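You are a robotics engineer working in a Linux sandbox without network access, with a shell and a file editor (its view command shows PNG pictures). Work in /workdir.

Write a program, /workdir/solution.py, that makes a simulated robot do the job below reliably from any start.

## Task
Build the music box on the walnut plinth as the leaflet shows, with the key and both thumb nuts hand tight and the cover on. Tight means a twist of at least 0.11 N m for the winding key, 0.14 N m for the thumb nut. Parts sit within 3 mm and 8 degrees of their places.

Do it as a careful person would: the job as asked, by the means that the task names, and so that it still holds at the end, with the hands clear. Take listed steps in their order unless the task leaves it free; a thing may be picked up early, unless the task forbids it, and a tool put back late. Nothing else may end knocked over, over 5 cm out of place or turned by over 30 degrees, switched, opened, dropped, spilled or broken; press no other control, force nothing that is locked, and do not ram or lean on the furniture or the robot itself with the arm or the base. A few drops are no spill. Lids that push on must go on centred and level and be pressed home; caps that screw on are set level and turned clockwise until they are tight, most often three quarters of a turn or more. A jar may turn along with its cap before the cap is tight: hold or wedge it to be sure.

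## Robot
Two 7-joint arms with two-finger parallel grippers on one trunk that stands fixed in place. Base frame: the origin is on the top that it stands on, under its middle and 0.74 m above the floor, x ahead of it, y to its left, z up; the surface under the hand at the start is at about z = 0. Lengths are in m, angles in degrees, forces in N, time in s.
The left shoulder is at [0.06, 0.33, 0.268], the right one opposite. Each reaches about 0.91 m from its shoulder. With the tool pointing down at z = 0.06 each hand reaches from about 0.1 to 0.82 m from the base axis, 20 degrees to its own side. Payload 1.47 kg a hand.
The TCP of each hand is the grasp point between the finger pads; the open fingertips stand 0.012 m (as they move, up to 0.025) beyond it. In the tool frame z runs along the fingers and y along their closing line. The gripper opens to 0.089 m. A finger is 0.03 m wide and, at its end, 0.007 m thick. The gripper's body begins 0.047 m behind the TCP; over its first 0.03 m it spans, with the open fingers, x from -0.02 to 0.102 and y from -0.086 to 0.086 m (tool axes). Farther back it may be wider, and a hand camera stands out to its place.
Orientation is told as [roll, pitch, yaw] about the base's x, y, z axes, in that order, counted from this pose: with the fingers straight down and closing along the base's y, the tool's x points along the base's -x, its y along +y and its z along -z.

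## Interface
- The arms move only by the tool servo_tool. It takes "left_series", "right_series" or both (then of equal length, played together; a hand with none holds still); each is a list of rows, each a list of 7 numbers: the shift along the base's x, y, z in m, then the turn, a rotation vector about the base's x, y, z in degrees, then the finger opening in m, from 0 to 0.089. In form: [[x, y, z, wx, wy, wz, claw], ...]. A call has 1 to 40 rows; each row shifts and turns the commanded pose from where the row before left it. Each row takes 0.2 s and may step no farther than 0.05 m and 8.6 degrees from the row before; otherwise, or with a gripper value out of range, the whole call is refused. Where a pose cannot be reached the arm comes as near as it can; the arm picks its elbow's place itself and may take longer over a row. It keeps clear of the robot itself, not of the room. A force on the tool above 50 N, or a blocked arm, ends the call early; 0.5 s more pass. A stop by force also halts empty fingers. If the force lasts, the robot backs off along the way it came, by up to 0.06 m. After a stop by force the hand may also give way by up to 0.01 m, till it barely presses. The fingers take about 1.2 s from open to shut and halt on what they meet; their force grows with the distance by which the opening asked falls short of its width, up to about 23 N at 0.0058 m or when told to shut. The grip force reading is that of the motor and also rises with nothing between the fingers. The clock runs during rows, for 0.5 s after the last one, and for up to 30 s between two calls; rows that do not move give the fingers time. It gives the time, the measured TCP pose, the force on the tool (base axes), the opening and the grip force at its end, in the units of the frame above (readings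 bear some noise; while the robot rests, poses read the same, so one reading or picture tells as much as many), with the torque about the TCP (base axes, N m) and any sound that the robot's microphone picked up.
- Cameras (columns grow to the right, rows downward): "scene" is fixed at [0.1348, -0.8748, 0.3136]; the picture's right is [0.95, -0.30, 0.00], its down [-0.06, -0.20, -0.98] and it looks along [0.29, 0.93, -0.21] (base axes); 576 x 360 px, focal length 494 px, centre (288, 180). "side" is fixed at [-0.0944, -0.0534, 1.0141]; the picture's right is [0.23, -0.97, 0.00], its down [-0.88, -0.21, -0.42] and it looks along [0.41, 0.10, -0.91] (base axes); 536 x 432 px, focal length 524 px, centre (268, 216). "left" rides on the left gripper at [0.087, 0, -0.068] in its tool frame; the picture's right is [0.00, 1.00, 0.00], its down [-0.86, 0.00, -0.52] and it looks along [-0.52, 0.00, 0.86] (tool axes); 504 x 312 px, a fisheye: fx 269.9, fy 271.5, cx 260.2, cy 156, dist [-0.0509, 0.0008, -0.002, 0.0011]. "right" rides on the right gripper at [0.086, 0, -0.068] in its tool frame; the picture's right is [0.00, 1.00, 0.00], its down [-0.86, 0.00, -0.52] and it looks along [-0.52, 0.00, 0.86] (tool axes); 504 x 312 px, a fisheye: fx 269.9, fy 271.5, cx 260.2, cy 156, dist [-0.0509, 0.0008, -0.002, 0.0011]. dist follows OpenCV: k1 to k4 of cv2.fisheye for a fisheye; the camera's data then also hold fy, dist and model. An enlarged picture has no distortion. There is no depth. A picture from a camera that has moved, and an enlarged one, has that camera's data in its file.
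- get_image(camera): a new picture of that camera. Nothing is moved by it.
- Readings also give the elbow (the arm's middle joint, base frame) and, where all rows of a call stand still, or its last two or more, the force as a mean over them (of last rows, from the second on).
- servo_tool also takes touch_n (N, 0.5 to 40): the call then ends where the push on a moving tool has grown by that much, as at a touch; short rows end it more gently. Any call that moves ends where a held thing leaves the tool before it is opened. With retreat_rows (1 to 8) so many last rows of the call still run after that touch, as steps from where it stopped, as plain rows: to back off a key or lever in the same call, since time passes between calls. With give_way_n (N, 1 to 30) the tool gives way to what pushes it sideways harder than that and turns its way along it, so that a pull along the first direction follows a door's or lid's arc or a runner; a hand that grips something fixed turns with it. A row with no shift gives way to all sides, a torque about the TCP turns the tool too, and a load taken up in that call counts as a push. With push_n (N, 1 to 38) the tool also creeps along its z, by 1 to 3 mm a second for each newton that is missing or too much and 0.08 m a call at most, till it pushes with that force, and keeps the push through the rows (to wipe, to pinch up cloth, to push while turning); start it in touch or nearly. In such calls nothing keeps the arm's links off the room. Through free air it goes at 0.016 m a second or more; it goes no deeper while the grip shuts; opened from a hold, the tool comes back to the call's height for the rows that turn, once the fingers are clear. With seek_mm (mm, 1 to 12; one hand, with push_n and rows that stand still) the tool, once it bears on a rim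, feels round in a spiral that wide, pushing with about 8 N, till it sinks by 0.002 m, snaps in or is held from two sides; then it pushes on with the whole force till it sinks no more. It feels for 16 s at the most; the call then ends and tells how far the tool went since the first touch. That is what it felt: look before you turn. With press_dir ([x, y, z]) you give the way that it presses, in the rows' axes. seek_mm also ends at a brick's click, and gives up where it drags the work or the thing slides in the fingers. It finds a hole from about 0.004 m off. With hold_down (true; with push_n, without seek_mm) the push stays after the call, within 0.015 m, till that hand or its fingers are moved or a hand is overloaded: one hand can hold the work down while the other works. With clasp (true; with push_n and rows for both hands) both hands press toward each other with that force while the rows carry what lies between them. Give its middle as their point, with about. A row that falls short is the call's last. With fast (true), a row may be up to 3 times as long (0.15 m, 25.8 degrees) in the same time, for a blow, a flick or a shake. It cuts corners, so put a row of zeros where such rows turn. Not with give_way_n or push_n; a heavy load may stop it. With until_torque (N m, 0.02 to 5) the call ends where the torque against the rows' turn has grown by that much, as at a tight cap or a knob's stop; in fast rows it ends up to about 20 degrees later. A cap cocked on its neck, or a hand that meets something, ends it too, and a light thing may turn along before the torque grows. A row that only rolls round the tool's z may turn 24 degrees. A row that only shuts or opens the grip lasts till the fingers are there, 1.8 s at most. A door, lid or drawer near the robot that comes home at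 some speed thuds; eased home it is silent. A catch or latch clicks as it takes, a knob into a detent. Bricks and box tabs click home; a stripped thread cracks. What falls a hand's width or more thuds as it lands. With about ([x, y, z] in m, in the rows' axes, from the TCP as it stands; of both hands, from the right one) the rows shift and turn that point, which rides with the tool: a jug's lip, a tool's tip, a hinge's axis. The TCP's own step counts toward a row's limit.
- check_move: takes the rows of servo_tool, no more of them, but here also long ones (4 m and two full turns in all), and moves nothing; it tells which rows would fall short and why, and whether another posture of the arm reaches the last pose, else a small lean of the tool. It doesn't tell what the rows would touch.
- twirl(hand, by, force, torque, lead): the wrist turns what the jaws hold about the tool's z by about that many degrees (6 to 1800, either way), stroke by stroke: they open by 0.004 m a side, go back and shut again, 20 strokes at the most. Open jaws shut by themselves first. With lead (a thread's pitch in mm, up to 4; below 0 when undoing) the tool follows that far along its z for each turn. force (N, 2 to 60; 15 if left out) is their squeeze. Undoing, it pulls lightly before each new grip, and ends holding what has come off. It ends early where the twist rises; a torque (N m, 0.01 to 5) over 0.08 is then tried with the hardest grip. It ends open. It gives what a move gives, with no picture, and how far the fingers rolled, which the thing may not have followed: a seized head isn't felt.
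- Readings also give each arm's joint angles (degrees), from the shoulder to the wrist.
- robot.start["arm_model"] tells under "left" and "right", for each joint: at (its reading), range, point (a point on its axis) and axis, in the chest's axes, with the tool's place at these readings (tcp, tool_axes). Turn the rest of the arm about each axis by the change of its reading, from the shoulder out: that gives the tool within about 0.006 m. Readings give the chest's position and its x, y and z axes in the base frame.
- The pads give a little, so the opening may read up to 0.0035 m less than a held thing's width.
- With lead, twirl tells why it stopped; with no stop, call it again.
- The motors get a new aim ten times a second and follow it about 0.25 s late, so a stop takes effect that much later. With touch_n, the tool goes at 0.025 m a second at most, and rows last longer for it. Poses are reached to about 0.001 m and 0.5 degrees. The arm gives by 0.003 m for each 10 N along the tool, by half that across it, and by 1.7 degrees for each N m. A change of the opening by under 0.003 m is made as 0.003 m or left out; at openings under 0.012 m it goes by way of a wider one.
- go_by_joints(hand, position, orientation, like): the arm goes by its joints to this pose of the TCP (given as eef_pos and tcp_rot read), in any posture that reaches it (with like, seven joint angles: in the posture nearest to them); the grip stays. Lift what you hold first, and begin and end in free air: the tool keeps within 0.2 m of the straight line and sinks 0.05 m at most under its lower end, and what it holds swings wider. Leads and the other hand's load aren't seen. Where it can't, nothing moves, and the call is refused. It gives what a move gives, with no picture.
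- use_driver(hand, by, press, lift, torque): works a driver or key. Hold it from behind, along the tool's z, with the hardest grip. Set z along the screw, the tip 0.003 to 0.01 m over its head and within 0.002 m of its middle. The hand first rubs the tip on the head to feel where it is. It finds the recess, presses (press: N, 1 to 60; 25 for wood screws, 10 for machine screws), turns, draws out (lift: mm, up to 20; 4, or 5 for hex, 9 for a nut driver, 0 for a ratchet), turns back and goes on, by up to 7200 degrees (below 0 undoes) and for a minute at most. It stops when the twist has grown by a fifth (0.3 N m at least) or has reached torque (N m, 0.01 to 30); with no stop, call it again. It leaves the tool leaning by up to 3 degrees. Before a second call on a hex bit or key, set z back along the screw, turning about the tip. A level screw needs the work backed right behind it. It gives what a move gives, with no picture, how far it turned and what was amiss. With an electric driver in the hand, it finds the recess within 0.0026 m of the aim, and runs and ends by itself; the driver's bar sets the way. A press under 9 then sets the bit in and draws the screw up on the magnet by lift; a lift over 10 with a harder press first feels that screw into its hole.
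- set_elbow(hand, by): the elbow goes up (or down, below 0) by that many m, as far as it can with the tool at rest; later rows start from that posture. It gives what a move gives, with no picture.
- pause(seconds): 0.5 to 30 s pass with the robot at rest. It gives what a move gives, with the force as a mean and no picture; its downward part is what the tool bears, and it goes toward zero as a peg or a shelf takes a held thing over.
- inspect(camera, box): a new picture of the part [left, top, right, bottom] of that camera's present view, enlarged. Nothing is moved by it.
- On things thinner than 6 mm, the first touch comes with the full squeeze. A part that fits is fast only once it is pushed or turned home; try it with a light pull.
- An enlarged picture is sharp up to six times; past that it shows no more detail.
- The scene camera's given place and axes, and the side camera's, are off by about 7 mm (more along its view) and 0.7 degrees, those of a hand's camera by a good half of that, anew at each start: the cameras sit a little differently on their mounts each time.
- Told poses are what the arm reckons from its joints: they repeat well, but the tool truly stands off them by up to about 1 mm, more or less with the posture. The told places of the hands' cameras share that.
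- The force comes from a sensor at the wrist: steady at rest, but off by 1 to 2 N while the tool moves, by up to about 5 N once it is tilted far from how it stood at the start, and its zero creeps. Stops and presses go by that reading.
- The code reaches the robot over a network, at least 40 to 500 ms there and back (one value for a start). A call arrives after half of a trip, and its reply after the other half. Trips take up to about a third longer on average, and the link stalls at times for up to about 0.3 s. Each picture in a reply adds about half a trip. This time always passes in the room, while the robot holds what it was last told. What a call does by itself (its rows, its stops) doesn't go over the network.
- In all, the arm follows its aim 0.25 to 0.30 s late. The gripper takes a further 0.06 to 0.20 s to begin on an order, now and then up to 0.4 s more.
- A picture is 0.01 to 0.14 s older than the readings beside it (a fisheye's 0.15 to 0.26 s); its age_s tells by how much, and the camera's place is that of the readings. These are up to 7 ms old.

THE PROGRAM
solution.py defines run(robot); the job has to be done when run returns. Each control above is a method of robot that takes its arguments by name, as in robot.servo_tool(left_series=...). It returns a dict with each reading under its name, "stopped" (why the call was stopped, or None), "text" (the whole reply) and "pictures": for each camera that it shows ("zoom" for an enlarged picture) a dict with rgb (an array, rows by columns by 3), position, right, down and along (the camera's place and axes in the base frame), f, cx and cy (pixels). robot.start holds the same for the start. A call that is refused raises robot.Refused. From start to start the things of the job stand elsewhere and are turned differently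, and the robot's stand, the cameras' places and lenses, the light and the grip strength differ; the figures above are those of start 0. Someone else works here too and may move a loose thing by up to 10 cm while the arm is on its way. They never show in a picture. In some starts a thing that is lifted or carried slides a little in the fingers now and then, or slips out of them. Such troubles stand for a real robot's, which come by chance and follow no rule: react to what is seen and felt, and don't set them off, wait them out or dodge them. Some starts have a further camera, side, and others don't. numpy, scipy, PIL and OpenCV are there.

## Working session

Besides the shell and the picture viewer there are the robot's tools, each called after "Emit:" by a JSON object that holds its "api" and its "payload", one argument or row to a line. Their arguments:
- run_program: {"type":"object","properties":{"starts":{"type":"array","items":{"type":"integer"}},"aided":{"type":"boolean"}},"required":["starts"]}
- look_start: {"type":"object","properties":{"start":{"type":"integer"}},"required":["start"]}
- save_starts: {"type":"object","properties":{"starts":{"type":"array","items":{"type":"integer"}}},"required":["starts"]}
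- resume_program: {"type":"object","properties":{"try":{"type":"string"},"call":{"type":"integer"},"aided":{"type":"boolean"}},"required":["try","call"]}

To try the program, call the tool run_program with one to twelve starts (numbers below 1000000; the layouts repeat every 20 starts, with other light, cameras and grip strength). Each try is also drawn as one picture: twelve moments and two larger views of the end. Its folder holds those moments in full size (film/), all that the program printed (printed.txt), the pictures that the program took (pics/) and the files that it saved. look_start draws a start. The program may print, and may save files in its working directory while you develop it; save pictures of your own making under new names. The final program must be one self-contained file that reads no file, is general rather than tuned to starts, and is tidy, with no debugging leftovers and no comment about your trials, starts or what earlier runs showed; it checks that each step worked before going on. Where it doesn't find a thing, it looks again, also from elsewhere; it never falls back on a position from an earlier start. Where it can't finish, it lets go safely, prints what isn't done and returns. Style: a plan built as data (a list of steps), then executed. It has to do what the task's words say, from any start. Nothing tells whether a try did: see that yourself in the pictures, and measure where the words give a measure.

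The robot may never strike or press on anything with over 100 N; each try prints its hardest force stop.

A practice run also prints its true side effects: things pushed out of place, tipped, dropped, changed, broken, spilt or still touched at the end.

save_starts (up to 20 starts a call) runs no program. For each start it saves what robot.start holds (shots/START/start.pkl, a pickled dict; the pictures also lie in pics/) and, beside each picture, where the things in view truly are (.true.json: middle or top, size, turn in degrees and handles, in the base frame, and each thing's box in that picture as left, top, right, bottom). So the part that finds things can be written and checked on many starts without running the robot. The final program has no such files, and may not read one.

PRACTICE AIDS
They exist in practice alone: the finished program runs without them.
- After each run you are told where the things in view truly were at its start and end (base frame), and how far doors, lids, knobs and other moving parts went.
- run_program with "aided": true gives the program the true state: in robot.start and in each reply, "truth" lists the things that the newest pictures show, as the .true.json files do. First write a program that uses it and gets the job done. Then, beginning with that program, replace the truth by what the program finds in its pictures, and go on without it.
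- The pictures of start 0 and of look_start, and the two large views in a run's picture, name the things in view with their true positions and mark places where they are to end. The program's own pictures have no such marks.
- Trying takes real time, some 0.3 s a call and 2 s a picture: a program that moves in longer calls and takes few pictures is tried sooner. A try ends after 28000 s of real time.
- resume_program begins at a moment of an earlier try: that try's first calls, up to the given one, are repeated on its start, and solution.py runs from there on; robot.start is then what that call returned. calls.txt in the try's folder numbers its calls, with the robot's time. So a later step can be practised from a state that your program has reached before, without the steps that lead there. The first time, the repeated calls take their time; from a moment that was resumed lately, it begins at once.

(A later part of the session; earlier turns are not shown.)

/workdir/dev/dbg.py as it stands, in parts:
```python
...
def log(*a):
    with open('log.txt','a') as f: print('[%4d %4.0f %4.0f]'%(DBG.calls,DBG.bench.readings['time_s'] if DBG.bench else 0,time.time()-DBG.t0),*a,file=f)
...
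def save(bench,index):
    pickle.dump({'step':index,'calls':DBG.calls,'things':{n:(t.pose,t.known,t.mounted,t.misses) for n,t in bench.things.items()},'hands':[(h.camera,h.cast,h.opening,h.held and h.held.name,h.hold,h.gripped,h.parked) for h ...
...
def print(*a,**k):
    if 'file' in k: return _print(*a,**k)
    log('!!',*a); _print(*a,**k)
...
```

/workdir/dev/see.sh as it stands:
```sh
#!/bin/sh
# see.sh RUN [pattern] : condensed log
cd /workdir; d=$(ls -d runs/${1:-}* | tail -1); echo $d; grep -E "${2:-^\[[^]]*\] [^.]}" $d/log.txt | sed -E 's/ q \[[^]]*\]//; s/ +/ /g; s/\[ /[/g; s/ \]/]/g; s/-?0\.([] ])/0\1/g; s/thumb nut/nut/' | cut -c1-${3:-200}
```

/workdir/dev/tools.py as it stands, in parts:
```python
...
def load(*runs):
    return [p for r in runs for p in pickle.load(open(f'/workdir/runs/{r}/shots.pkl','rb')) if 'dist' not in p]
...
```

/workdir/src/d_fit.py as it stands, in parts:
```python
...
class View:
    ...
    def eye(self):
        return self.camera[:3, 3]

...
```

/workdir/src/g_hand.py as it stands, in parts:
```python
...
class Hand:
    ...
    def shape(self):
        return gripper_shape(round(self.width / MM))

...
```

```bash
cd /workdir && awk '/== mounting the cover/{f=1} f' runs/032_start207/log.txt | grep -v '\. pause' | sed -E 's/ q \[[^]]*\]//; s/ +/ /g; s/\[ /[/g; s/ \]/]/g; s/-?0\.([] ])/0\1/g' | cut -c1-210 | head -90
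```

```text
[719 1672 2323] == mounting the cover
[720 1677 2326] . go_by r -> [387.8 -363.6 256.2] [0.1, 12.0, 59.8] F [0.8, -0.4, 0.3] Tz 0.0 w 89.0 room 70 stops so far: 2
[723 1683 2330] . go_by r -> [428.9 -275.6 256.6] [0.2, 11.8, -119.9] F [0.7, -0.8, -0.1] Tz 0.05 w 89.0 room 70 stops so far: 2
[725 1684 2333] STOCK [722, 725]
[726 1688 2335] . go_by r -> [449.8 -316.5 187.2] [0.1, 0.1, -180.0] F [1.2, -0.8, 0.0] Tz 0.02 w 89.0 room 70 stops so far: 2
[729 1694 2339] . go_by r -> [370 -301.6 188.5] [0.1, 0.0, -30.0] F [1.1, -0.6, 0.1] Tz 0.02 w 89.0 room 70 stops so far: 2
[731 1695 2343] STUDY cover 0.39 [408.2 -320 7.3] [-0.1 0 89.8] moved 0.3 ERR [1.1 0 -1.2] yaw 180 tilt 0/0 [728, 731]
[731 1695 2343] PLAN cover [('r', 18, 'tilt 0'), ('r', 18, 'tilt 0')]
[732 1703 2348] . go_by r -> [408.2 -320.1 136.9] [0.0, 0.1, 90.1] F [0.9, -0.7, 0.3] Tz 0.02 w 89.0 room 70 stops so far: 2
[733 1705 2349] . servo r 1 [0 0 0 0 0 0] -> [408.2 -320.1 136.8] [0.0, 0.1, 89.8] F [0.7, -0.5, 0.1] Tz 0.02 w 28.5 room 70 stops so far: 2
[734 1707 2350] . servo r 4 [0 0 -15. 0 0 0] {'touch_n': 6} -> [407.9 -320.1 121.9] [0.1, 0.1, 89.8] F [0.9, -0.7, 0.3] Tz 0.02 w 28.5 room 70 stops so far: 2
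[736 1708 2352] track cover 0.66 moved [0 -0.2 0] [0 -0.1 0.1] ERR [1.2 -0.2 -1.3] yaw 180 tilt 0/0
[737 1711 2353] . servo r 6 [0 0 -21. 0 0 0] {'touch_n': 6} -> [408.2 -319.7 100.3] [0.1, 0.1, 89.8] F [0.8, -0.4, 0.1] Tz 0.03 w 28.5 room 70 stops so far: 2
[739 1712 2355] track cover 0.58 moved [0.1 0.2 -0.2] [0 0 0] ERR [1.3 0 -1.4] yaw 180 tilt 0/0
[740 1714 2356] . servo r 5 [0 0 -4. 0 0 0] {'touch_n': 4.0} -> [408.2 -319.8 97.1] [0.1, 0.1, 89.8] F [0.7, -0.5, 0.0] Tz 0.02 w 28.5 room 70 stops so far: 2
[741 1716 2357] . servo r 1 [0 0 0 0 0 0] -> [408.3 -319.8 97.2] [0.1, 0.1, 89.8] F [0.8, -0.6, 0.3] Tz 0.07 w 17.9 room 70 stops so far: 2
[742 1718 2359] . servo r 6 [0 0 20 0 0 0] {'touch_n': 12} -> [408.2 -319.9 116.7] [0.1, 0.1, 89.8] F [0.9, -0.7, -1.8] Tz 0.02 w 17.9 room 70 stops so far: 2
[744 1719 2362] load cover 0.60 moved [0.2 -0.1 -0.2] [0.3 0.1 -0.1] ERR [1.1 -0.3 -0.8] yaw 180 tilt 0/0
[745 1721 2364] . servo r 2 [0 0 18. 0 0 0] -> [408.1 -320 134.8] [0.0, 0.1, 89.8] F [0.7, -0.4, -1.8] Tz 0.02 w 17.9 room 70 stops so far: 2
[746 1723 2366] . go_by r -> [301.6 -66.7 195.3] [0.4, 0.0, 89.1] F [0.9, -0.5, -1.9] Tz 0.02 w 17.9 room 70 stops so far: 2
[748 1725 2368] load cover 0.55 moved [-0.1 0 0] [0 -0.2 0] ERR [0.7 0.7 -0.4] yaw -180 tilt 0/0
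[750 1727 2371] track plinth 0.33 moved [0.3 -0.7 0] [0 0 0.1] ERR [1.3 1.2 0.4] yaw 0 tilt 0/0
[751 1728 2373] . servo r 1 [1. -1. 0 0 0 0] {'touch_n': 6} -> [303.1 -68.1 195.5] [0.4, 0.0, 89.1] F [0.9, -0.5, -1.7] Tz 0.02 w 17.9 room 70 stops so far: 2
[752 1733 2378] . servo r 20 [0 0 -76. 0 0 0] {'touch_n': 6} -> [302.8 -68.1 118.8] [0.4, 0.0, 89.1] F [0.8, -0.7, -1.7] Tz 0.03 w 17.9 room 70 stops so far: 2
[754 1735 2380] load cover 0.61 moved [0 0 0.1] [0 0 0] ERR [0.6 0.8 -0.5] yaw -180 tilt 0/0
[756 1737 2383] !track plinth 0.28 moved [-0.2 0 0] [0 0 -0.1] ERR [1.1 1.2 0.4] yaw -0 tilt 0/0
[757 1740 2386] . servo r 5 [0 0 76. 0 0 0] -> [303. -68.1 195.] [0.4, 0.0, 89.1] F [1.1, -0.5, -1.9] Tz 0.02 w 17.9 room 70 stops so far: 2
[758 1742 2388] . go_by r -> [360.3 -340.7 135.1] [0.2, 0.0, 20.0] F [1.1, -0.7, -1.8] Tz 0.02 w 17.9 room 70 stops so far: 2
[759 1745 2391] . go_by l -> [343. -88.2 178.2] [-0.3, 0.0, 149.9] F [0.4, -0.4, 0.0] Tz -0.02 w 37.1 room 70 stops so far: 2
[760 1746 2393] . servo l 1 [0 0 0 0 0 0] -> [343. -88.1 178.3] [-0.1, 0.0, 149.9] F [0.6, -0.4, 0.0] Tz -0.01 w 89.0 room 70 stops so far: 2
[763 1752 2399] . go_by l -> [264.6 -92.6 178.2] [0.0, 0.0, 30.0] F [0.7, -0.8, -0.1] Tz -0.02 w 89.0 room 70 stops so far: 2
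[765 1753 2407] STUDY plinth 0.35 [300.5 -69.3 -0.3] [0 0 -90.9] moved 2.5 ERR [-0.5 -0.3 -0.3] yaw 0 tilt 0/0 [762, 765]
[766 1762 2417] . go_by l -> [445.8 330.2 553.] [0.2, 0.1, -179.9] F [0.4, -0.5, -0.2] Tz -0.02 w 89.0 room 38 stops so far: 2
[767 1765 2420] . go_by r -> [300.3 -68.3 194.7] [0.3, -0.1, 89.0] F [1.0, -0.7, -2.0] Tz 0.03 w 17.9 room 70 stops so far: 2
[769 1766 2423] load cover 0.55 moved [0 0 0] [0 0 0] ERR [0.4 1.2 -0.8] yaw -180 tilt 0/0
[771 1768 2426] track plinth 0.31 moved [1.9 1.7 0.2] [0.1 0 -0.1] ERR [1.4 1.4 -0.1] yaw 0 tilt 0/0
[772 1770 2427] . servo r 1 [2. 1. 0 0 0 0] {'touch_n': 6} -> [302.9 -67.9 195.2] [0.3, -0.1, 88.8] F [1.0, -0.7, -2.0] Tz 0.02 w 17.9 room 70 stops so far: 2
[773 1775 2432] . servo r 20 [0 0 -76. 0 0 0] {'touch_n': 6} -> [302.1 -68.4 118.7] [0.3, -0.1, 88.8] F [1.0, -0.7, -2.1] Tz 0.03 w 17.9 room 70 stops so far: 2
[774 1776 2433] . servo r 1 [0 1. 0 0 0 0] -> [302.5 -67.3 119.3] [0.3, -0.1, 88.9] F [1.0, -0.8, -1.9] Tz 0.03 w 17.9 room 70 stops so far: 2
[776 1777 2436] load cover 0.61 moved [-0.5 0 -0.1] [-0.1 -0.2 -4.5] ERR [0.4 1. -1.] yaw 179 tilt 0/0
[778 1779 2439] !track plinth 0.26 moved [-0.1 0.1 0.1] [0 0 0.1] ERR [1.2 1.5 0] yaw 0 tilt 0/0
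[779 1782 2442] . servo r 5 [0 0 76. 0 0 0] -> [302.5 -67.3 195.3] [0.3, -0.1, 88.9] F [1.0, -0.7, -2.0] Tz 0.02 w 17.9 room 70 stops so far: 2
[780 1784 2444] . go_by r -> [359.7 -339.9 135.1] [0.2, 0.2, 20.0] F [1.3, -0.4, -1.9] Tz 0.03 w 17.9 room 70 stops so far: 2
[781 1787 2448] . go_by l -> [347.7 -65.5 178.3] [0.0, 0.0, 180.0] F [0.3, -0.7, -0.5] Tz -0.02 w 89.0 room 70 stops so far: 2
[784 1792 2454] . go_by l -> [282.2 -108.1 178.7] [0.0, 0.0, 59.9] F [0.2, -0.6, -0.5] Tz -0.01 w 89.0 room 70 stops so far: 2
[786 1793 2462] STUDY plinth 0.32 [300.4 -69.5 -0.1] [0 0 -90.7] moved 2.7 ERR [-0.6 -0.5 -0.1] yaw 0 tilt 0/0 [783, 786]
[787 1802 2472] . go_by l -> [446.2 330.5 552.9] [0.1, 0.0, -180.0] F [0.1, -0.2, -0.3] Tz -0.02 w 89.0 room 40 stops so far: 2
[788 1805 2476] . servo r 3 [0 0 29. 0 0 0] -> [360.1 -339.9 164.3] [0.2, 0.2, 20.1] F [1.3, -0.4, -2.0] Tz 0.02 w 17.9 room 70 stops so far: 2
[789 1810 2481] . go_by r -> [300.4 -69.5 194.7] [0.2, 0.3, -95.6] F [1.2, -0.6, -2.0] Tz 0.02 w 17.9 room 70 stops so far: 2
[791 1811 2483] load cover 0.56 moved [-0.1 0.1 -0.2] [0 -0.2 -0.3] ERR [0.7 1.2 -0.4] yaw -180 tilt 0/0
[793 1813 2487] !track plinth 0.28 moved [1.4 0.1 0.1] [0 0 -0.3] ERR [0.8 -0.4 0.1] yaw -0 tilt 0/0
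[794 1819 2493] . go_by r -> [360.2 -340.1 165.1] [0.1, 0.0, 20.2] F [1.2, -0.3, -1.9] Tz 0.02 w 17.9 room 70 stops so far: 2
[795 1822 2497] . go_by l -> [337.8 -44.6 177.9] [-0.2, 0.1, -150.1] F [0.2, -0.3, 0.2] Tz -0.01 w 89.0 room 70 stops so far: 2
[798 1828 2503] . go_by l -> [303.5 -114.7 177.6] [0.1, -0.1, 89.9] F [0.2, 0.2, -0.2] Tz 0.01 w 89.0 room 70 stops so far: 2
[800 1829 2511] STUDY plinth 0.35 [300.7 -69.2 -0.2] [0 0 -90.9] moved 0.4 ERR [-0.3 -0.2 -0.2] yaw 0 tilt 0/0 [797, 800]
[800 1829 2511] !! While mounting the cover: the plinth is not seen past the cover.
[801 1838 2521] . go_by l -> [446.2 330.4 552.8] [0.1, 0.0, 179.9] F [0.6, -0.4, 0.4] Tz -0.03 w 89.0 room 39 stops so far: 2
[802 1846 2531] . go_by r -> [160.2 -80 164.7] [0.0, 0.5, 24.9] F [1.2, -0.7, -2.2] Tz 0.02 w 17.6 room 70 stops so far: 2
[803 1850 2539] . servo r 19 [0 0 -71. 0 0 0] {'touch_n': 4} -> [159.1 -80.5 102.1] [0.0, 0.6, 24.9] F [0.2, -0.4, -2.3] Tz 0.04 w 17.6 room 70 stopped in row 18 (right hand): the force on the tool changed by a
[804 1852 2543] . servo r 34 [1. 0 -16. 0 0 0] {'touch_n': 2.5} -> [159.6 -79.8 101.8] [0.0, 0.6, 24.9] F [-0.4, -0.9, -1.0] Tz 0.0 w 17.6 room 70 stopped in row 3 (right hand): the force on the tool changed by
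[805 1853 2546] . servo r 1 [0 0 0 0 0 0] -> [160.4 -79.9 101.9] [0.0, 0.6, 24.9] F [1.0, -0.5, -0.2] Tz 0.02 w 28.2 room 70 stops so far: 2
[806 1856 2548] . servo r 11 [0 0 50 0 0 0] {'touch_n': 12} -> [160.4 -80.2 152.5] [0.0, 0.5, 24.9] F [1.2, -0.5, -0.2] Tz 0.03 w 28.2 room 70 stops so far: 2
[806 1856 2548] == mounting the cover
[807 1858 2550] . go_by r -> [111.2 -84.3 256.7] [0.1, 11.6, 0.1] F [1.2, -0.3, -0.5] Tz 0.02 w 28.2 room 54 stops so far: 2
[808 1859 2551] . servo r 1 [0 0 0 0 0 0] -> [111.1 -84.4 256.2] [-0.1, 11.8, 0.1] F [1.1, -0.3, -0.3] Tz 0.02 w 88.3 room 55 stops so far: 2
[811 1865 2555] . go_by r -> [199.3 -51.9 256.9] [0.0, 11.9, -150.1] F [0.9, -0.6, -0.4] Tz 0.05 w 88.3 room 70 stops so far: 2
[813 1866 2558] STOCK [810, 813]
[813 1866 2558] ! moved cover 0.46 [165.3 -78.1 9.3] [-3.4 -4.8 34.4] ERR [0.4 0.9 -0.4] yaw -180 tilt 6/6
[814 1870 2560] . go_by r -> [179.9 -40.2 189.7] [-0.1, -0.2, -119.8] F [1.2, -0.4, -0.1] Tz 0.01 w 88.3 room 70 stops so far: 2
[817 1876 2565] . go_by r -> [126.7 -101.8 189.7] [0.1, -0.2, 30.1] F [1.1, -0.2, -0.2] Tz 0.03 w 88.3 room 63 stops so far: 2
[819 1877 2569] STUDY cover 0.40 [165.7 -78.1 8.6] [3.2 4.2 -145.7] moved 1.0 ERR [1.2 1.1 -1.] yaw 0 tilt 5/6 [816, 819]
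[819 1877 2569] PLAN cover [('r', 18, 'tilt 5'), ('r', 18, 'tilt 0')]
[820 1886 2574] . go_by r -> [157.8 -77.6 137.9] [-4.1, 3.3, 124.1] F [0.9, -0.3, -0.1] Tz 0.03 w 88.3 room 70 stops so far: 2
[821 1888 2575] . servo r 1 [0 0 0 0 0 0] -> [157.8 -77.7 137.8] [-4.1, 3.3, 124.1] F [1.1, -0.4, -0.1] Tz 0.03 w 28.5 room 70 stops so far: 2
[822 1890 2576] . servo r 4 [0 0 -15. 0 0 0] {'touch_n': 6} -> [157.5 -77.8 122.7] [-4.1, 3.3, 124.1] F [1.1, -0.4, 0.0] Tz 0.02 w 28.5 room 70 stops so far: 2
[824 1891 2577] track cover 0.46 moved [-0.7 0 0.4] [0.5 -0.4 0] ERR [0.5 1. -0.6] yaw 0 tilt 6/6
[825 1894 2579] . servo r 6 [-1. 0 -21. 0.6 -0.5 0] {'touch_n': 6} -> [156.8 -78.3 101.7] [-5.1, 3.0, 124.1] F [1.1, -0.4, -0.1] Tz 0.03 w 28.5 room 70 stops so far: 2
[827 1895 2580] track cover 0.41 moved [0 0.2 0.1] [-0.2 -0.2 -0.1] ERR [0.5 1.2 -0.5] yaw 0 tilt 6/6
[828 1896 2581] . servo r 1 [-1. 0 0 0 0 0] -> [155.9 -78. 101.8] [-5.1, 3.0, 124.1] F [1.0, -0.4, -0.3] Tz 0.03 w 28.5 room 70 stops so far: 2
[829 1898 2582] . servo r 5 [0 0 -4. 0 0 0] {'touch_n': 4.0} -> [155.8 -78.5 97.2] [-5.1, 3.0, 124.1] F [1.2, -0.6, -0.2] Tz 0.03 w 28.5 room 70 stops so far: 2
[830 1899 2582] . servo r 1 [0 1. 1. 0 0 0] -> [154.9 -76.7 98.6] [-5.1, 3.0, 124.1] F [1.2, -0.6, -0.2] Tz 0.04 w 28.5 room 69 stops so far: 2
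[831 1900 2583] . servo r 1 [1. -1. 0 0 0 0] -> [156.3 -77.9 98.6] [-5.1, 3.0, 124.1] F [1.2, -0.4, -0.1] Tz 0.04 w 28.5 room 70 stops so far: 2
[832 1902 2585] . servo r 1 [0 0 0 0 0 0] -> [156.2 -77.9 98.5] [-5.1, 3.0, 124.1] F [1.1, -0.5, 0.0] Tz 0.03 w 17.9 room 70 stops so far: 2
[833 1904 2588] . servo r 6 [0 0 20 0 0 0] {'touch_n': 12} -> [156.3 -77.4 118.6] [-5.1, 3.0, 124.1] F [1.3, -0.4, -1.9] Tz 0.02 w 17.9 room 70 stops so far: 2
[835 1906 2590] load cover 0.41 moved [0 0 -0.8] [-0.1 0.2 0] ERR [0.6 1.7 0.2] yaw 0 tilt 6/6
[836 1908 2593] . servo r 4 [0 0 55. 0 0 0] -> [156.1 -77.9 174.1] [-5.1, 3.0, 124.1] F [1.1, -0.4, -2.2] Tz 0.02 w 17.9 room 70 stops so far: 2
[837 1911 2595] . go_by r -> [301. -69.1 193.7] [-0.1, -0.7, 179.0] F [1.4, -0.5, -2.2] Tz 0.02 w 17.9 room 70 stops so far: 2
[839 1912 2598] load cover 0.37 moved [0.1 0 0.5] [0 -0.4 0] ERR [0.3 1.1 -0.3] yaw 0 tilt 1/1
[841 1914 2601] track plinth 0.37 moved [1.5 1.9 0.2] [0 0 -0.1] ERR [1.2 1.7 0] yaw 0 tilt 0/0
[842 1916 2602] . servo r 1 [1. 2. 0 0.1 -0.6 0] {'touch_n': 6} -> [301.8 -67.1 194.] [0.0, -0.2, 179.0] F [1.3, -0.5, -2.3] Tz 0.02 w 17.9 room 70 stops so far: 2
```

```bash
cd /workdir/runs/032_start207 && ls f07[5-9]* f08[4-9]* | tr '\n' ' '; cd /workdir; python3 - <<'E'
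import glob,numpy as np,cv2
from PIL import Image
d='/workdir/runs/032_start207/'
fs=[glob.glob(d+f'f{n:04d}_*')[0] for n in (750,756,765,793)]
ims=[np.array(Image.open(f)) for f in fs]
print([i.shape for i in ims])
top=np.hstack([ims[0],ims[1],ims[3]])
bot=ims[2]
S=np.zeros((top.shape[0]+bot.shape[0],max(top.shape[1],bot.shape[1]),3),np.uint8)
S[:top.shape[0],:top.shape[1]]=top; S[top.shape[0]:,:bot.shape[1]]=bot
Image.fromarray(cv2.resize(S,None,fx=0.75,fy=0.75,interpolation=cv2.INTER_AREA)).save('pics/t.png')
E
```

```text
f0750_track_plinth.jpg f0754_load_cover.jpg f0756_track_plinth.jpg f0765_study_plinth.jpg f0769_load_cover.jpg f0771_track_plinth.jpg f0776_load_cover.jpg f0778_track_plinth.jpg f0786_study_plinth.jpg f0791_load_cover.jpg f0793_track_plinth.jpg f0841_track_plinth.jpg f0847_load_cover.jpg f0849_track_plinth.jpg f0857_study_plinth.jpg f0861_load_cover.jpg f0873_stock0.jpg f0879_study_cover.jpg f0884_track_cover.jpg f0887_track_cover.jpg f0894_load_cover.jpg f0898_load_cover.jpg [(504, 504, 3), (504, 504, 3), (504, 1008, 3), (504, 504, 3)]
```

View /workdir/pics/t.png

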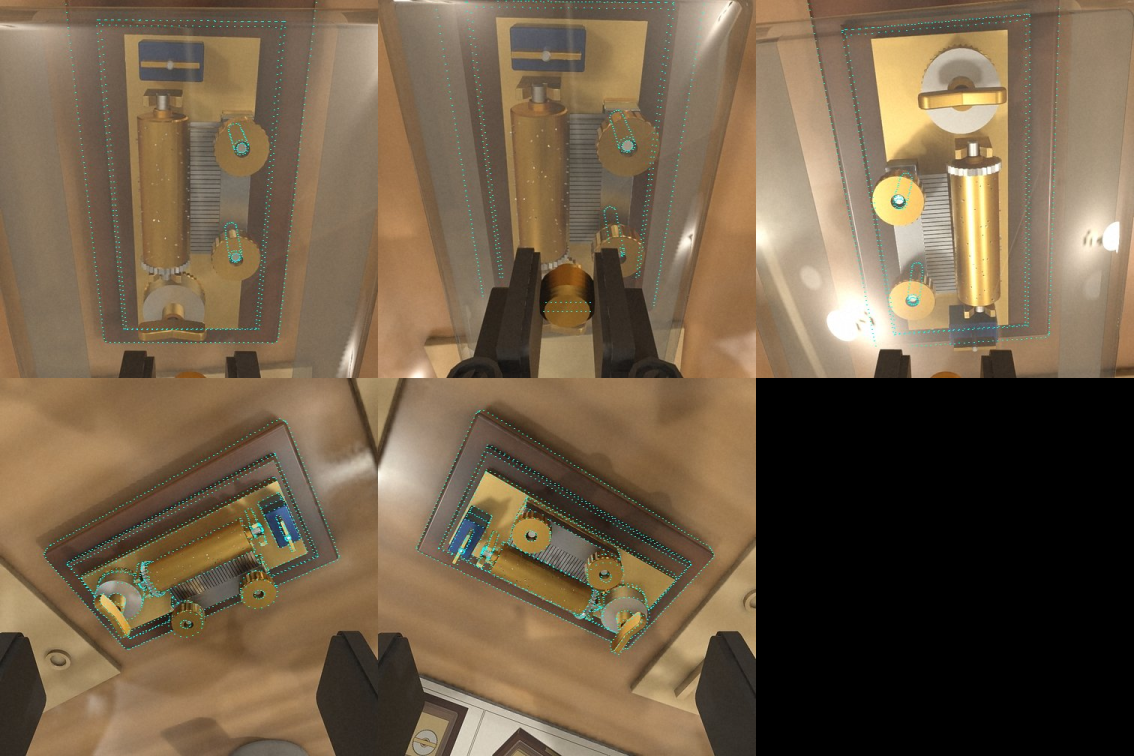

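```bash
cd /workdir && awk '/== mounting the cover/{f=1} f' runs/032_start207/log.txt | grep -v '\. pause' | sed -E 's/ q \[[^]]*\]//; s/ +/ /g; s/\[ /[/g; s/ \]/]/g; s/-?0\.([] ])/0\1/g; s/stops so far: [0-9]+//; s/room 70//' | cut -c1-190 | sed -n 91,175p
```

```text
[843 1921 2607] . servo r 20 [0 0 -75. 0 0 0] {'touch_n': 6} -> [302.1 -67.4 119.8] [-0.1, -0.2, 179.0] F [1.1, -0.2, -2.1] Tz 0.01 w 17.9  
[844 1922 2607] . servo r 1 [0 0 -1. 0 0 0] -> [302. -67.4 119.1] [-0.1, -0.2, 179.0] F [1.4, -0.2, -2.1] Tz 0.01 w 17.9  
[845 1923 2608] . servo r 1 [0 0 -1. 0 0 0] -> [301.9 -67.2 117.9] [0.0, -0.2, 179.0] F [1.2, -0.2, -2.3] Tz 0.02 w 17.9  
[847 1924 2611] load cover 0.42 moved [-0.4 -0.1 1.2] [0.5 0.4 0.1] ERR [-0.4 1. -1.2] yaw -0 tilt 1/0
[849 1926 2614] !track plinth 0.24 moved [-0.1 0.3 0.1] [0 0 0.1] ERR [1.1 2. 0.1] yaw 0 tilt 0/0
[850 1929 2617] . servo r 5 [0 0 78. 0 0 0] -> [301.8 -67.6 196.4] [-0.1, -0.2, 179.0] F [1.1, -0.4, -2.1] Tz 0.01 w 17.9  
[851 1932 2620] . go_by r -> [359.8 -340.5 136.8] [0.1, -0.1, 19.9] F [1.1, -0.3, -2.1] Tz 0.02 w 17.9  
[852 1936 2624] . go_by l -> [327.9 -105.1 179.4] [0.1, 0.1, 120.2] F [0.0, -0.3, -0.3] Tz -0.01 w 89.0  
[855 1941 2630] . go_by l -> [322.8 -27. 178.1] [0.2, 0.0, -120.1] F [0.2, -0.6, 0.0] Tz -0.01 w 89.0  
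[857 1943 2638] STUDY plinth 0.35 [300.6 -69.2 -0.1] [0 0 -90.9] moved 2.4 ERR [-0.4 -0.2 -0.1] yaw 0 tilt 0/0 [854, 857]
[858 1953 2647] . go_by l -> [447.2 329.5 552.5] [0.0, 0.0, -180.0] F [-0.1, -0.3, -0.2] Tz -0.02 w 89.0 room 44 
[859 1957 2651] . go_by r -> [301.1 -69. 196.2] [0.5, -0.5, 179.0] F [1.3, -0.6, -2.0] Tz 0.01 w 17.9  
[861 1958 2654] load cover 0.13 moved [0 0 0] [0 0 0] ERR [-1.3 0.7 -1.8] yaw 5 tilt 0/1
[861 1958 2654] !! While mounting the cover: the cover is not seen in the fingers.
[862 1962 2658] . go_by r -> [159.4 -40.2 165.2] [0.5, -0.5, -60.0] F [1.2, -0.5, -2.2] Tz 0.02 w 17.6  
[863 1967 2663] . servo r 19 [0 1. -70 0 0 0] {'touch_n': 4} -> [159.6 -37.6 104.3] [0.8, -0.6, -60.0] F [1.3, -0.5, -2.4] Tz 0.03 w 17.9 room 65 stopped in row 18 (right hand): the force on
[864 1969 2666] . servo r 36 [0 -2. -17. 0 0 0] {'touch_n': 2.5} -> [159.5 -38.8 102.7] [0.5, -0.3, -60.1] F [1.2, -0.6, -1.4] Tz 0.0 w 17.9 room 64 stopped in row 7 (right hand): the force 
[865 1970 2668] . servo r 1 [0 0 0 0 0 0] -> [159.5 -38.6 102.7] [0.5, -0.3, -60.0] F [1.3, -0.5, -0.4] Tz 0.02 w 29.1 room 64 
[866 1973 2671] . servo r 11 [0 0 50 0 0 0] {'touch_n': 12} -> [159.1 -39. 152.3] [0.5, -0.3, -60.0] F [1.2, -0.5, -0.3] Tz 0.01 w 29.1  
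[866 1973 2671] == mounting the cover
[867 1975 2672] . go_by r -> [156. 9.3 255.9] [0.0, 12.0, -90.1] F [1.3, -0.7, -0.4] Tz 0.06 w 29.1 room 65 
[868 1977 2673] . servo r 1 [0 0 0 0 0 0] -> [156. 9.2 255.8] [0.0, 12.1, -90.0] F [1.3, -0.6, -0.3] Tz 0.06 w 88.3 room 65 
[871 1982 2678] . go_by r -> [204.4 -59.9 256.] [0.1, 11.8, 149.9] F [1.2, -0.4, -0.1] Tz 0.01 w 88.3  
[873 1984 2680] STOCK [870, 873]
[874 1987 2683] . go_by r -> [199. -55.2 190] [0.1, 0.0, 150.1] F [1.4, -0.3, -0.1] Tz 0.02 w 88.3  
[877 1994 2688] . go_by r -> [126.5 -60.9 189.5] [-0.1, 0.0, 29.9] F [1.4, -0.6, -0.4] Tz 0.02 w 88.3 room 54 
[879 1996 2692] STUDY cover 0.41 [165.4 -37.1 9.4] [-1.6 -5.5 22.7] moved 0.6 ERR [0.6 1.4 -0.3] yaw -0 tilt 6/6 [876, 879]
[879 1996 2692] PLAN cover [('r', 18, 'tilt 6'), ('r', 18, 'tilt 0')]
[880 2003 2696] . go_by r -> [156.5 -38.2 138.3] [1.7, 5.1, -157.2] F [1.1, -1.0, -0.3] Tz 0.03 w 88.3 room 68 
[881 2005 2697] . servo r 1 [0 0 0 0 0 0] -> [156.6 -38.1 138.3] [1.7, 5.1, -157.2] F [1.3, -0.7, -0.2] Tz 0.02 w 27.5 room 68 
[882 2006 2698] . servo r 4 [0 0 -15. 0 0 0] {'touch_n': 6} -> [156.9 -38.4 123.3] [1.7, 5.1, -157.2] F [1.2, -0.6, -0.3] Tz 0.03 w 27.5 room 65 
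[884 2008 2699] track cover 0.60 moved [0.3 0.1 -0.1] [-0.5 0.1 0] ERR [1. 1.6 -0.5] yaw -0 tilt 6/6
[885 2010 2701] . servo r 6 [0 1. -21. 0 0 0] {'touch_n': 6} -> [156.9 -37.3 102.6] [1.7, 5.1, -157.2] F [1.2, -0.7, -0.2] Tz 0.03 w 27.5 room 62 
[887 2012 2702] track cover 0.54 moved [-0.8 -0.2 -0.3] [0.1 -0.4 0] ERR [0.1 1.4 -0.7] yaw -0 tilt 6/6
[888 2013 2703] . servo r 1 [-1. 0 -1. -0.2 -0.6 -0.1] -> [155.7 -37.3 101.4] [2.1, 5.7, -157.2] F [1.2, -0.6, -0.2] Tz 0.04 w 27.5 room 59 
[889 2014 2704] . servo r 3 [0 0 -3. 0 0 0] {'touch_n': 4.0} -> [155.7 -37.1 97.7] [2.1, 5.7, -157.2] F [1.3, -0.7, -0.1] Tz 0.03 w 27.5 room 58 
[890 2015 2705] . servo r 1 [0 -1. 0 0 0 0] -> [155.7 -38. 98.1] [2.1, 5.7, -157.2] F [1.2, -0.5, -0.3] Tz 0.02 w 27.5 room 59 
[891 2017 2706] . servo r 1 [0 0 0 0 0 0] -> [155.8 -37.9 98.1] [2.1, 5.7, -157.2] F [1.2, -0.5, -0.3] Tz 0.02 w 17.9 room 59 
[892 2019 2709] . servo r 6 [0 0 20 0 0 0] {'touch_n': 12} -> [155.6 -38.2 118.4] [2.1, 5.7, -157.2] F [1.2, -0.7, -2.2] Tz 0.02 w 17.9 room 62 
[894 2020 2712] load cover 0.55 moved [0.5 0 0.2] [0 0 0.1] ERR [0.4 1.1 -0.7] yaw -0 tilt 6/6
[895 2023 2714] . servo r 4 [0 0 56. 0 0 0] -> [156.1 -37.8 174.9] [2.0, 5.7, -157.1] F [1.4, -0.6, -2.2] Tz 0.02 w 17.9  
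[896 2026 2717] . go_by r -> [300.4 -69.9 194.5] [0.2, 0.2, -90.7] F [1.0, -0.7, -2.0] Tz 0.02 w 17.9  
[898 2027 2720] load cover 0.50 moved [0 0 -0.2] [0 -0.3 0] ERR [0.8 0.7 -0.4] yaw 0 tilt 0/0
[900 2029 2723] track plinth 0.35 moved [1.3 1.8 0.1] [0 0 0] ERR [0.9 1.6 0] yaw 0 tilt 0/0
[901 2031 2725] . servo r 1 [1. 2. 0 0 0 0] {'touch_n': 6} -> [301. -67.5 194.4] [0.2, 0.2, -90.7] F [1.1, -0.6, -2.3] Tz 0.02 w 17.9  
[902 2036 2730] . servo r 20 [0 0 -76. 0 0 0] {'touch_n': 6} -> [301.5 -68. 118.9] [0.2, 0.2, -90.7] F [1.5, -0.5, -2.1] Tz 0.02 w 17.9  
[904 2037 2732] load cover 0.48 moved [0.1 0 0.2] [0 0.2 0] ERR [0.7 0.8 -1.3] yaw 0 tilt 0/0
[906 2039 2735] !track plinth 0.27 moved [0.2 -0.2 0.2] [0 0 0] ERR [1.1 1.4 0.2] yaw 0 tilt 0/0
[907 2042 2738] . servo r 5 [0 0 76. 0 0 0] -> [301.5 -67.9 194.8] [0.2, 0.2, -90.7] F [1.2, -0.4, -2.2] Tz 0.01 w 17.9  
[908 2047 2743] . go_by r -> [359.7 -340.5 134.8] [-0.2, 0.0, 20.0] F [1.4, -0.3, -2.1] Tz 0.03 w 17.9  
[909 2050 2747] . go_by l -> [281.8 -108.1 177.5] [0.0, 0.0, 60.0] F [0.2, -0.2, -0.3] Tz -0.01 w 89.0  
[912 2056 2755] . go_by l -> [322.2 -27.1 177.6] [0.1, -0.2, -119.9] F [-0.2, 0.0, -0.2] Tz -0.01 w 89.0  
[914 2058 2763] STUDY plinth 0.33 [300.5 -69.3 0] [0 0 -90.9] moved 2.4 ERR [-0.5 -0.3 -0.1] yaw 0 tilt 0/0 [911, 914]
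[915 2068 2772] . go_by l -> [446.6 330.4 552.6] [0.1, -0.1, -179.9] F [0.5, -0.5, 0.0] Tz -0.02 w 89.0 room 39 
[916 2073 2779] . go_by r -> [300.1 -70.2 194.9] [0.0, 0.3, -90.8] F [1.3, -0.4, -2.1] Tz 0.02 w 17.9  
[918 2075 2781] load cover 0.50 moved [-0.1 0 -0.2] [0 -0.3 0] ERR [0.1 0.4 -0.3] yaw 0 tilt 0/0
[920 2077 2784] !track plinth 0.26 moved [1.2 1.9 0.2] [0 0 0] ERR [0.7 1.6 0.1] yaw 0 tilt 0/0
[921 2082 2790] . go_by r -> [360.1 -340.6 135.4] [0.1, -0.1, 20.0] F [1.3, -0.3, -2.1] Tz 0.02 w 17.9  
[922 2086 2794] . go_by l -> [263.1 -93.5 178.4] [0.2, 0.0, 29.9] F [0.3, -0.2, -0.4] Tz -0.01 w 89.0  
[925 2092 2800] . go_by l -> [341.5 -89.7 177.9] [0.0, 0.0, 150.1] F [0.4, -0.1, -0.3] Tz -0.01 w 89.0  
[927 2093 2808] STUDY plinth 0.35 [300.5 -69.4 -0.2] [0 0 -90.8] moved 0.1 ERR [-0.5 -0.4 -0.2] yaw 0 tilt 0/0 [924, 927]
[928 2102 2816] . go_by l -> [446.8 330.8 552.9] [0.0, 0.1, 179.7] F [0.9, -0.6, 0.3] Tz -0.02 w 89.0 room 42 
[929 2107 2823] . go_by r -> [300.1 -70.2 195.] [-0.1, 0.7, -90.8] F [1.3, -0.2, -2.1] Tz 0.02 w 17.9  
[931 2108 2826] load cover 0.51 moved [0.4 0 0.2] [0 0.5 1.7] ERR [0.2 1.3 -0.4] yaw 0 tilt 1/1
[933 2110 2829] !track plinth 0.17 moved [1.4 0.6 0.1] [0 0 0.1] ERR [0.8 0.2 -0.1] yaw 0 tilt 0/0
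[934 2117 2835] . go_by r -> [360.1 -339.8 164.5] [0.0, 0.1, 20.2] F [1.6, -0.1, -2.3] Tz 0.03 w 17.9  
[935 2120 2838] . go_by l -> [325.5 -106.9 177.8] [-0.3, -0.1, 120.0] F [0.7, -0.2, 0.4] Tz -0.01 w 89.0  
[938 2125 2844] . go_by l -> [321.3 -28.1 177.9] [0.0, -0.1, -120.1] F [0.8, -0.5, 0.0] Tz -0.01 w 89.0  
[940 2126 2852] STUDY plinth 0.35 [300.6 -69.1 0] [0 0 -91.1] moved 0.4 ERR [-0.4 -0.1 0] yaw -0 tilt 0/0 [937, 940]
[940 2126 2852] !! While mounting the cover: the plinth is not seen past the cover.
[941 2137 2861] . go_by l -> [446.2 330.2 552.] [-0.2, 0.1, -179.9] F [0.9, 0.0, 0.2] Tz -0.01 w 89.0 room 38 
[942 2140 2865] . go_by r -> [158.6 -60 164.3] [0.1, 0.1, -178.1] F [1.1, -0.4, -2.0] Tz 0.02 w 17.9  
[943 2145 2870] . servo r 19 [1. 0 -70 0 0 0] {'touch_n': 4} -> [160.5 -59.9 97.8] [0.2, 0.1, -178.2] F [1.3, -0.1, -1.9] Tz 0.02 w 17.9  stopped in row 19 (right hand): the force on the too
[944 2146 2872] . servo r 24 [-1. 0 -11. 0 0 0] {'touch_n': 2.5} -> [160.5 -59.7 97.9] [0.2, 0.1, -178.2] F [1.4, 0.0, -1.9] Tz 0.02 w 17.9  stopped in row 4 (right hand): the force on the t
[945 2148 2874] . servo r 1 [0 0 0 0 0 0] -> [160.6 -59.5 98.1] [0.1, 0.1, -178.2] F [1.4, -0.1, 0.0] Tz 0.02 w 28.8  
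[946 2151 2875] . servo r 11 [0 0 50 0 0 0] {'touch_n': 12} -> [160.6 -59.2 148.4] [0.1, 0.1, -178.2] F [1.2, 0.0, -0.3] Tz 0.0 w 28.8  
[946 2151 2875] == mounting the cover
[947 2153 2877] . go_by r -> [209.6 -55.8 256.2] [-0.3, 11.7, -179.9] F [1.0, -0.3, -0.1] Tz 0.02 w 28.8  
[948 2154 2878] . servo r 1 [0 0 0 0 0 0] -> [210 -55.7 256.4] [0.1, 12.0, -179.8] F [1.2, -0.1, -0.1] Tz 0.02 w 88.3  
[951 2160 2881] . go_by r -> [133.6 -20.6 256.4] [0.2, 12.1, -59.8] F [1.3, 0.1, -0.4] Tz 0.05 w 88.3 room 64 
[953 2161 2898] STOCK [950, 953]
[954 2179 2907] . go_by r -> [157.9 -17.8 188.5] [0.0, -0.1, -90.0] F [1.3, 0.0, -0.2] Tz 0.02 w 88.3 room 55 
[957 2185 2911] . go_by r -> [143.7 -97.8 189.4] [0.2, 0.0, 59.8] F [1.1, 0.1, 0.1] Tz 0.01 w 88.3 room 64 
[959 2186 2914] STUDY cover 0.45 [169. -59.1 9.3] [0.1 6.1 179.6] moved 3.7 ERR [-0.1 1. -0.4] yaw 180 tilt 6/6 [956, 959]
[959 2186 2915] PLAN cover [('r', 18, 'tilt 6'), ('r', 18, 'tilt 0')]
```

```bash
cd /workdir && cat > dev/raw.sh <<'E'
#!/bin/sh
# raw.sh RUN FROM TO [width] : all log lines between two call numbers
cd /workdir; d=$(ls -d runs/${1:-}* | tail -1)
grep -v '\. pause' $d/log.txt | awk -v a=$2 -v b=$3 '{s=$0; sub(/^\[ */,"",s); split(s,p," "); if (p[1]+0>=a && p[1]+0<=b) print}' | sed -E "s/ +/ /g; s/^\[ ?([0-9]+) [0-9]+ [0-9]+\]/\1/; ${Q:-s/ q \[[^]]*\]//;} s/\[ /[/g; s/ \]/]/g; s/-?0\.([] ])/0\1/g; s/stops so far: [0-9]+//; s/room 70//; s/'touch_n': /t/; s/, / /g; s/thumb nut/nut/; s/stopped in row/STOP/; s/the force on the tool changed by/dF/" | cut -c1-${4:-170}
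E
chmod +x dev/raw.sh; sh dev/see.sh 032_start219 '\] (!|==)' 150 | tail -32
```

```text
[1101 2207 2948] !STUDY plinth 0.21 [249.6 -117.9 0.1] [0 0 -90.9] moved 2.0 ERR [0.6 2.1 0.1] yaw -1 tilt 0/0 [1098, 1101]
[1107 2220 2975] ! missing plinth
[1139 2281 3088] ! missing plinth
[1163 2339 3188] ! missing plinth
[1163 2339 3188] !! While mounting the cover: the plinth is not found.
[1169 2388 3228] == mounting the cover
[1176 2397 3250] ! missing plinth
[1204 2445 3289] !track plinth 0.11 moved [1.1 -0.1 0] [0 0 0.4] ERR [1.1 0 -0.2] yaw -0 tilt 0/0
[1212 2460 3320] ! missing plinth
[1218 2482 3355] ! missing plinth
[1242 2530 3468] ! missing plinth
[1266 2592 3576] ! missing plinth
[1266 2592 3576] !! While mounting the cover: the plinth is not found.
[1272 2634 3621] == mounting the cover
[1279 2643 3645] ! missing plinth
[1279 2643 3645] ! stale cover ERR [38.5 -10.7 23.1] yaw 165 tilt 0/22
[1286 2670 3663] !STUDY cover 0.16 [263.3 -145.4 -1.4] [2.6 1.8 86.7] moved 73.1 ERR [69.1 -49.3 -30.9] yaw -108 tilt 3/22 [1283, 1286]
[1292 2681 3687] ! missing plinth
[1298 2704 3703] !STUDY cover 0.17 [241.3 -146.1 15.3] [2. -0.6 -93.5] moved 31.9 ERR [44. -50.7 -14.2] yaw 71 tilt 2/22 [1295, 1298]
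[1304 2712 3726] ! missing plinth
[1310 2737 3745] !STUDY cover 0.16 [242.8 -181.7 -1.4] [-0.2 1.8 86.2] moved 36.6 ERR [46.8 -85.5 -30.9] yaw -109 tilt 2/22 [1307, 1310]
[1341 2784 3844] ! missing plinth
[1348 2827 3873] !STUDY cover 0.16 [266.7 -141.1 10.8] [3.7 0.2 -93.5] moved 42.3 ERR [68.2 -46.1 -18.7] yaw 71 tilt 4/22 [1345, 1348]
[1387 2913 3998] !STUDY cover 0.14 [261.5 -126.2 22.4] [-6.5 -1. 84.9] moved 58.8 ERR [61. -31.4 -7.4] yaw -110 tilt 7/22 [1384, 1387]
[1387 2913 3998] !! While mounting the cover: the cover is not found.
[1387 2913 3998] == mounting the cover
[1399 2945 4038] !STUDY cover 0.21 [248.2 -151.9 -11.] [18.3 1.5 87.3] moved 8.6 ERR [64.3 -56.5 -42.4] yaw -108 tilt 18/22 [1396, 1399]
[1405 2955 4060] ! missing cover
[1411 2976 4086] ! moved plinth 0.12 [253.8 -133.8 0.3] [0 0 -95.] ERR [-1.2 1.2 -14.] yaw -1 tilt 0/0
[1411 2976 4086] ! missing cover
[1442 3035 4150] ! moved plinth 0.01 [253.8 -133.8 0.3] [0 0 -95.] ERR [-1.2 1.2 -25.4] yaw -1 tilt 0/0
[1442 3035 4150] ! missing cover
```

```bash
cd /workdir && sh dev/see.sh 032_start219 '\] (!|==|track plinth|STUDY plinth)' 130 | awk '/== mounting the cover/{f=1} f' | head -30; sh dev/see.sh 032_start219 'STUDY plinth' 130 | head -8
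```

```text
[814 1677 2337] == mounting the cover
[847 1723 2382] track plinth 0.29 moved [-1. -1.2 0.1] [0.1 0 -0.2] ERR [-0.2 -1.3 -0.2] yaw -0 tilt 0/0
[853 1731 2393] !track plinth 0.27 moved [0.3 0.9 0] [0 0 0] ERR [0 -0.4 -0.2] yaw -0 tilt 0/0
[862 1746 2417] STUDY plinth 0.35 [249.3 -120.6 -0.2] [0 0 -90.2] moved 0.9 ERR [0.3 -0.6 -0.2] yaw -0 tilt 0/0 [859, 862]
[868 1759 2432] track plinth 0.38 moved [-0.6 0 0] [0 0 0] ERR [-0.2 -0.6 -0.3] yaw -0 tilt 0/0
[874 1768 2442] !track plinth 0.27 moved [0.2 -0.3 0] [0 0 0] ERR [-0.1 -0.9 -0.3] yaw -0 tilt 0/0
[882 1781 2463] STUDY plinth 0.34 [249.4 -120.3 -0.3] [0 0 -90.2] moved 0.7 ERR [0.4 -0.3 -0.3] yaw -0 tilt 0/0 [879, 882]
[888 1794 2479] track plinth 0.38 moved [-0.7 -0.5 0] [0 0 0] ERR [-0.3 -0.8 -0.4] yaw -0 tilt 0/0
[894 1803 2490] !track plinth 0.28 moved [0.1 -0.3 0] [0 0 0] ERR [-0.2 -1.1 -0.4] yaw -0 tilt 0/0
[902 1816 2511] STUDY plinth 0.31 [249.4 -120.6 -0.1] [0 0 -90.1] moved 0.8 ERR [0.4 -0.6 -0.1] yaw -0 tilt 0/0 [899, 902]
[902 1816 2512] !! While mounting the cover: the plinth is not seen past the cover.
[911 1854 2549] == mounting the cover
[946 1906 2594] track plinth 0.32 moved [0.1 -0.7 0.1] [0.1 0 0] ERR [0.5 -1.2 0] yaw -0 tilt 0/0
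[954 1916 2605] !track plinth 0.27 moved [-0.2 0.8 0] [0 0 0] ERR [0.3 -0.4 0] yaw -0 tilt 0/0
[963 1934 2632] STUDY plinth 0.34 [249.2 -120.1 0] [0 0 -90.2] moved 1.2 ERR [0.2 -0.1 0] yaw -0 tilt 0/0 [960, 963]
[967 1948 2647] !! While mounting the cover: the cover is not seen in the fingers.
[972 1962 2661] == mounting the cover
[1006 2010 2706] !track plinth 0.28 moved [-0.1 0.8 0.1] [-0.1 0 0.1] ERR [0 0.7 0.1] yaw -0 tilt 0/0
[1013 2022 2727] STUDY plinth 0.37 [249.2 -120.2 0.2] [0 0 -90.2] moved 0.2 ERR [0.2 -0.2 0.2] yaw -0 tilt 0/0 [1010, 1013]
[1017 2037 2742] !! While mounting the cover: the cover is not seen in the fingers.
[1022 2049 2755] == mounting the cover
[1029 2062 2765] ! moved cover 0.53 [369.8 359.7 -1.] [0.2 -0.1 10.5] ERR [-0.2 -0.5 -1.5] yaw -179 tilt 0/0
[1056 2098 2799] !track plinth 0.27 moved [-0.1 -1.1 0] [0 0 0.1] ERR [0.1 -1.3 0.1] yaw -0 tilt 0/0
[1063 2111 2819] STUDY plinth 0.35 [248.9 -120.3 0.1] [0 0 -90.3] moved 0.3 ERR [-0.1 -0.3 0.1] yaw -0 tilt 0/0 [1060, 1063]
[1069 2127 2838] !track plinth 0.16 moved [0.6 0.1 0.2] [0 0 0.2] ERR [0.5 -0.2 0.2] yaw -0 tilt 0/0
[1076 2141 2859] STUDY plinth 0.29 [249.2 -120.3 0.1] [0 0 -90.1] moved 0.3 ERR [0.2 -0.3 0.1] yaw -0 tilt 0/0 [1073, 1076]
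[1082 2156 2875] !track plinth 0.12 moved [-0.4 -0.1 0.1] [0 0 0.2] ERR [-0.2 -0.4 0] yaw 0 tilt 0/0
[1089 2169 2895] !STUDY plinth 0.24 [249. -119.8 0.1] [0 0 -91.] moved 0.5 ERR [0 0.2 0.1] yaw -1 tilt 0/0 [1086, 1089]
[1101 2207 2948] !STUDY plinth 0.21 [249.6 -117.9 0.1] [0 0 -90.9] moved 2.0 ERR [0.6 2.1 0.1] yaw -1 tilt 0/0 [1098, 1101]
[1107 2220 2975] ! missing plinth
runs/032_start219
[85 158 466] STUDY plinth 0.44 [249.8 -119.9 -0.3] [0 0 -89.9] moved 2.1 ERR [-0.2 0.1 -0.3] yaw 0 tilt 0/0 [82, 85]
[862 1746 2417] STUDY plinth 0.35 [249.3 -120.6 -0.2] [0 0 -90.2] moved 0.9 ERR [0.3 -0.6 -0.2] yaw -0 tilt 0/0 [859, 862]
[882 1781 2463] STUDY plinth 0.34 [249.4 -120.3 -0.3] [0 0 -90.2] moved 0.7 ERR [0.4 -0.3 -0.3] yaw -0 tilt 0/0 [879, 882]
[902 1816 2511] STUDY plinth 0.31 [249.4 -120.6 -0.1] [0 0 -90.1] moved 0.8 ERR [0.4 -0.6 -0.1] yaw -0 tilt 0/0 [899, 902]
[963 1934 2632] STUDY plinth 0.34 [249.2 -120.1 0] [0 0 -90.2] moved 1.2 ERR [0.2 -0.1 0] yaw -0 tilt 0/0 [960, 963]
[1013 2022 2727] STUDY plinth 0.37 [249.2 -120.2 0.2] [0 0 -90.2] moved 0.2 ERR [0.2 -0.2 0.2] yaw -0 tilt 0/0 [1010, 1013]
[1063 2111 2819] STUDY plinth 0.35 [248.9 -120.3 0.1] [0 0 -90.3] moved 0.3 ERR [-0.1 -0.3 0.1] yaw -0 tilt 0/0 [1060, 1063]
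```

```bash
cd /workdir && python3 - <<'E'
import pickle,glob,numpy as np
for d in ('032_start219','032_start207','032_start200','032_start211'):
    out=[]
    for f in sorted(glob.glob(f'runs/{d}/state*.pkl')):
        S=pickle.load(open(f,'rb')); R=S['things']['plinth'][0][:3,:3]; out.append('%s:%.0e'%(f[-8:-4],np.abs(R@R.T-np.eye(3)).max()))
    print(d,*out[-12:])
E
grep -hE '\] load ' runs/03*/log.txt | python3 -c "
import sys,re,numpy as np
n=0
for l in sys.stdin:
    m=re.search(r'load (.*?) (\d\.\d\d) moved \[(.*?)\] \[(.*?)\]',l); n+=1
    a=np.array(m[3].split(),float); b=np.array(m[4].split(),float)
    if np.abs(a).max()>2 or np.abs(b).max()>2.5 or float(m[2])<0.36: print(re.sub(' +',' ',l[l.index('load'):].strip())[:130])
print(n)"
```

```text
032_start219 0694:6e-08 0723:6e-08 0772:6e-07 0802:6e-07 0808:6e-07 0814:6e-07 0911:3e-04 0972:3e-03 1022:5e-03 1169:4e-02 1272:4e-02 1387:8e-02
032_start207 0598:9e-08 0627:9e-08 0679:8e-07 0707:8e-07 0713:8e-07 0719:8e-07 0806:8e-05 0866:5e-04 0946:2e-02 1049:5e-02 1157:8e-02 1269:8e-02
032_start200 0269:2e-12 0326:2e-12 0379:4e-11 0433:4e-10 0487:3e-09 0539:3e-08 0567:3e-08 0614:3e-07 0642:3e-07 0648:3e-07 0654:3e-07 0748:1e-04
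032_start211 0265:6e-13 0324:6e-13 0382:6e-12 0385:6e-12 0444:5e-11 0498:5e-10 0551:4e-09 0581:4e-09 0631:4e-08 0660:4e-08 0666:4e-08 0672:4e-08
load bedplate 0.24 moved [0.5 0.4 0.2] [-0.6 0.1 -0.2] ERR [ 0.5 0.7 -1. ] yaw 0 tilt 0/0
load spring barrel 0.16 moved [ 0.7 -0.1 1.9] [-0.2 -1.2 0.1] ERR [ 0.4 0.8 -0. ] yaw -36 tilt 1/1
load cylinder 0.41 moved [0.9 0. 2.1] [-0. 0.1 -0. ] ERR [-0.3 -0.2 0.6] yaw 0 tilt 0/1
load second thumb nut 0.07 moved [-0.6 -0.1 -0.6] [-0.1 0.1 0. ] ERR [-1.1 -0.2 0.9] yaw -92 tilt 0/0
load cover 0.32 moved [-0.2 0.3 -0.6] [-0.6 0.1 0.1] ERR [ 0.3 -0.5 -1.6] yaw -180 tilt 1/0
load comb 0.76 moved [ 0.2 -0. 4. ] [-0. -7.9 0. ] ERR [ 0.1 0. -0.6] yaw -0 tilt 8/8
load cover 0.61 moved [-0.5 -0. -0.1] [-0.1 -0.2 -4.5] ERR [ 0.4 1. -1. ] yaw 179 tilt 0/0
load cover 0.13 moved [0. 0. 0.] [0. 0. 0.] ERR [-1.3 0.7 -1.8] yaw 5 tilt 0/1
load winding key 0.75 moved [ 0.4 -0.1 -0.4] [ 0. -3.2 -0. ] ERR [-1.2 -0.5 -0.1] yaw 180 tilt 108/105
load winding key 0.76 moved [-0.3 0. 0.1] [-0.1 -2.7 0.3] ERR [ 0.2 -0.3 -0. ] yaw 1 tilt 92/92
load cover 0.12 moved [0. 0. 0.] [0. 0. 0.] ERR [ 0.4 0.3 -0.4] yaw 7 tilt 0/1
load cover 0.08 moved [0. 0. 0.] [ 0. -0. 0.] ERR [ 0. -0.1 5.3] yaw 171 tilt 0/1
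295
```

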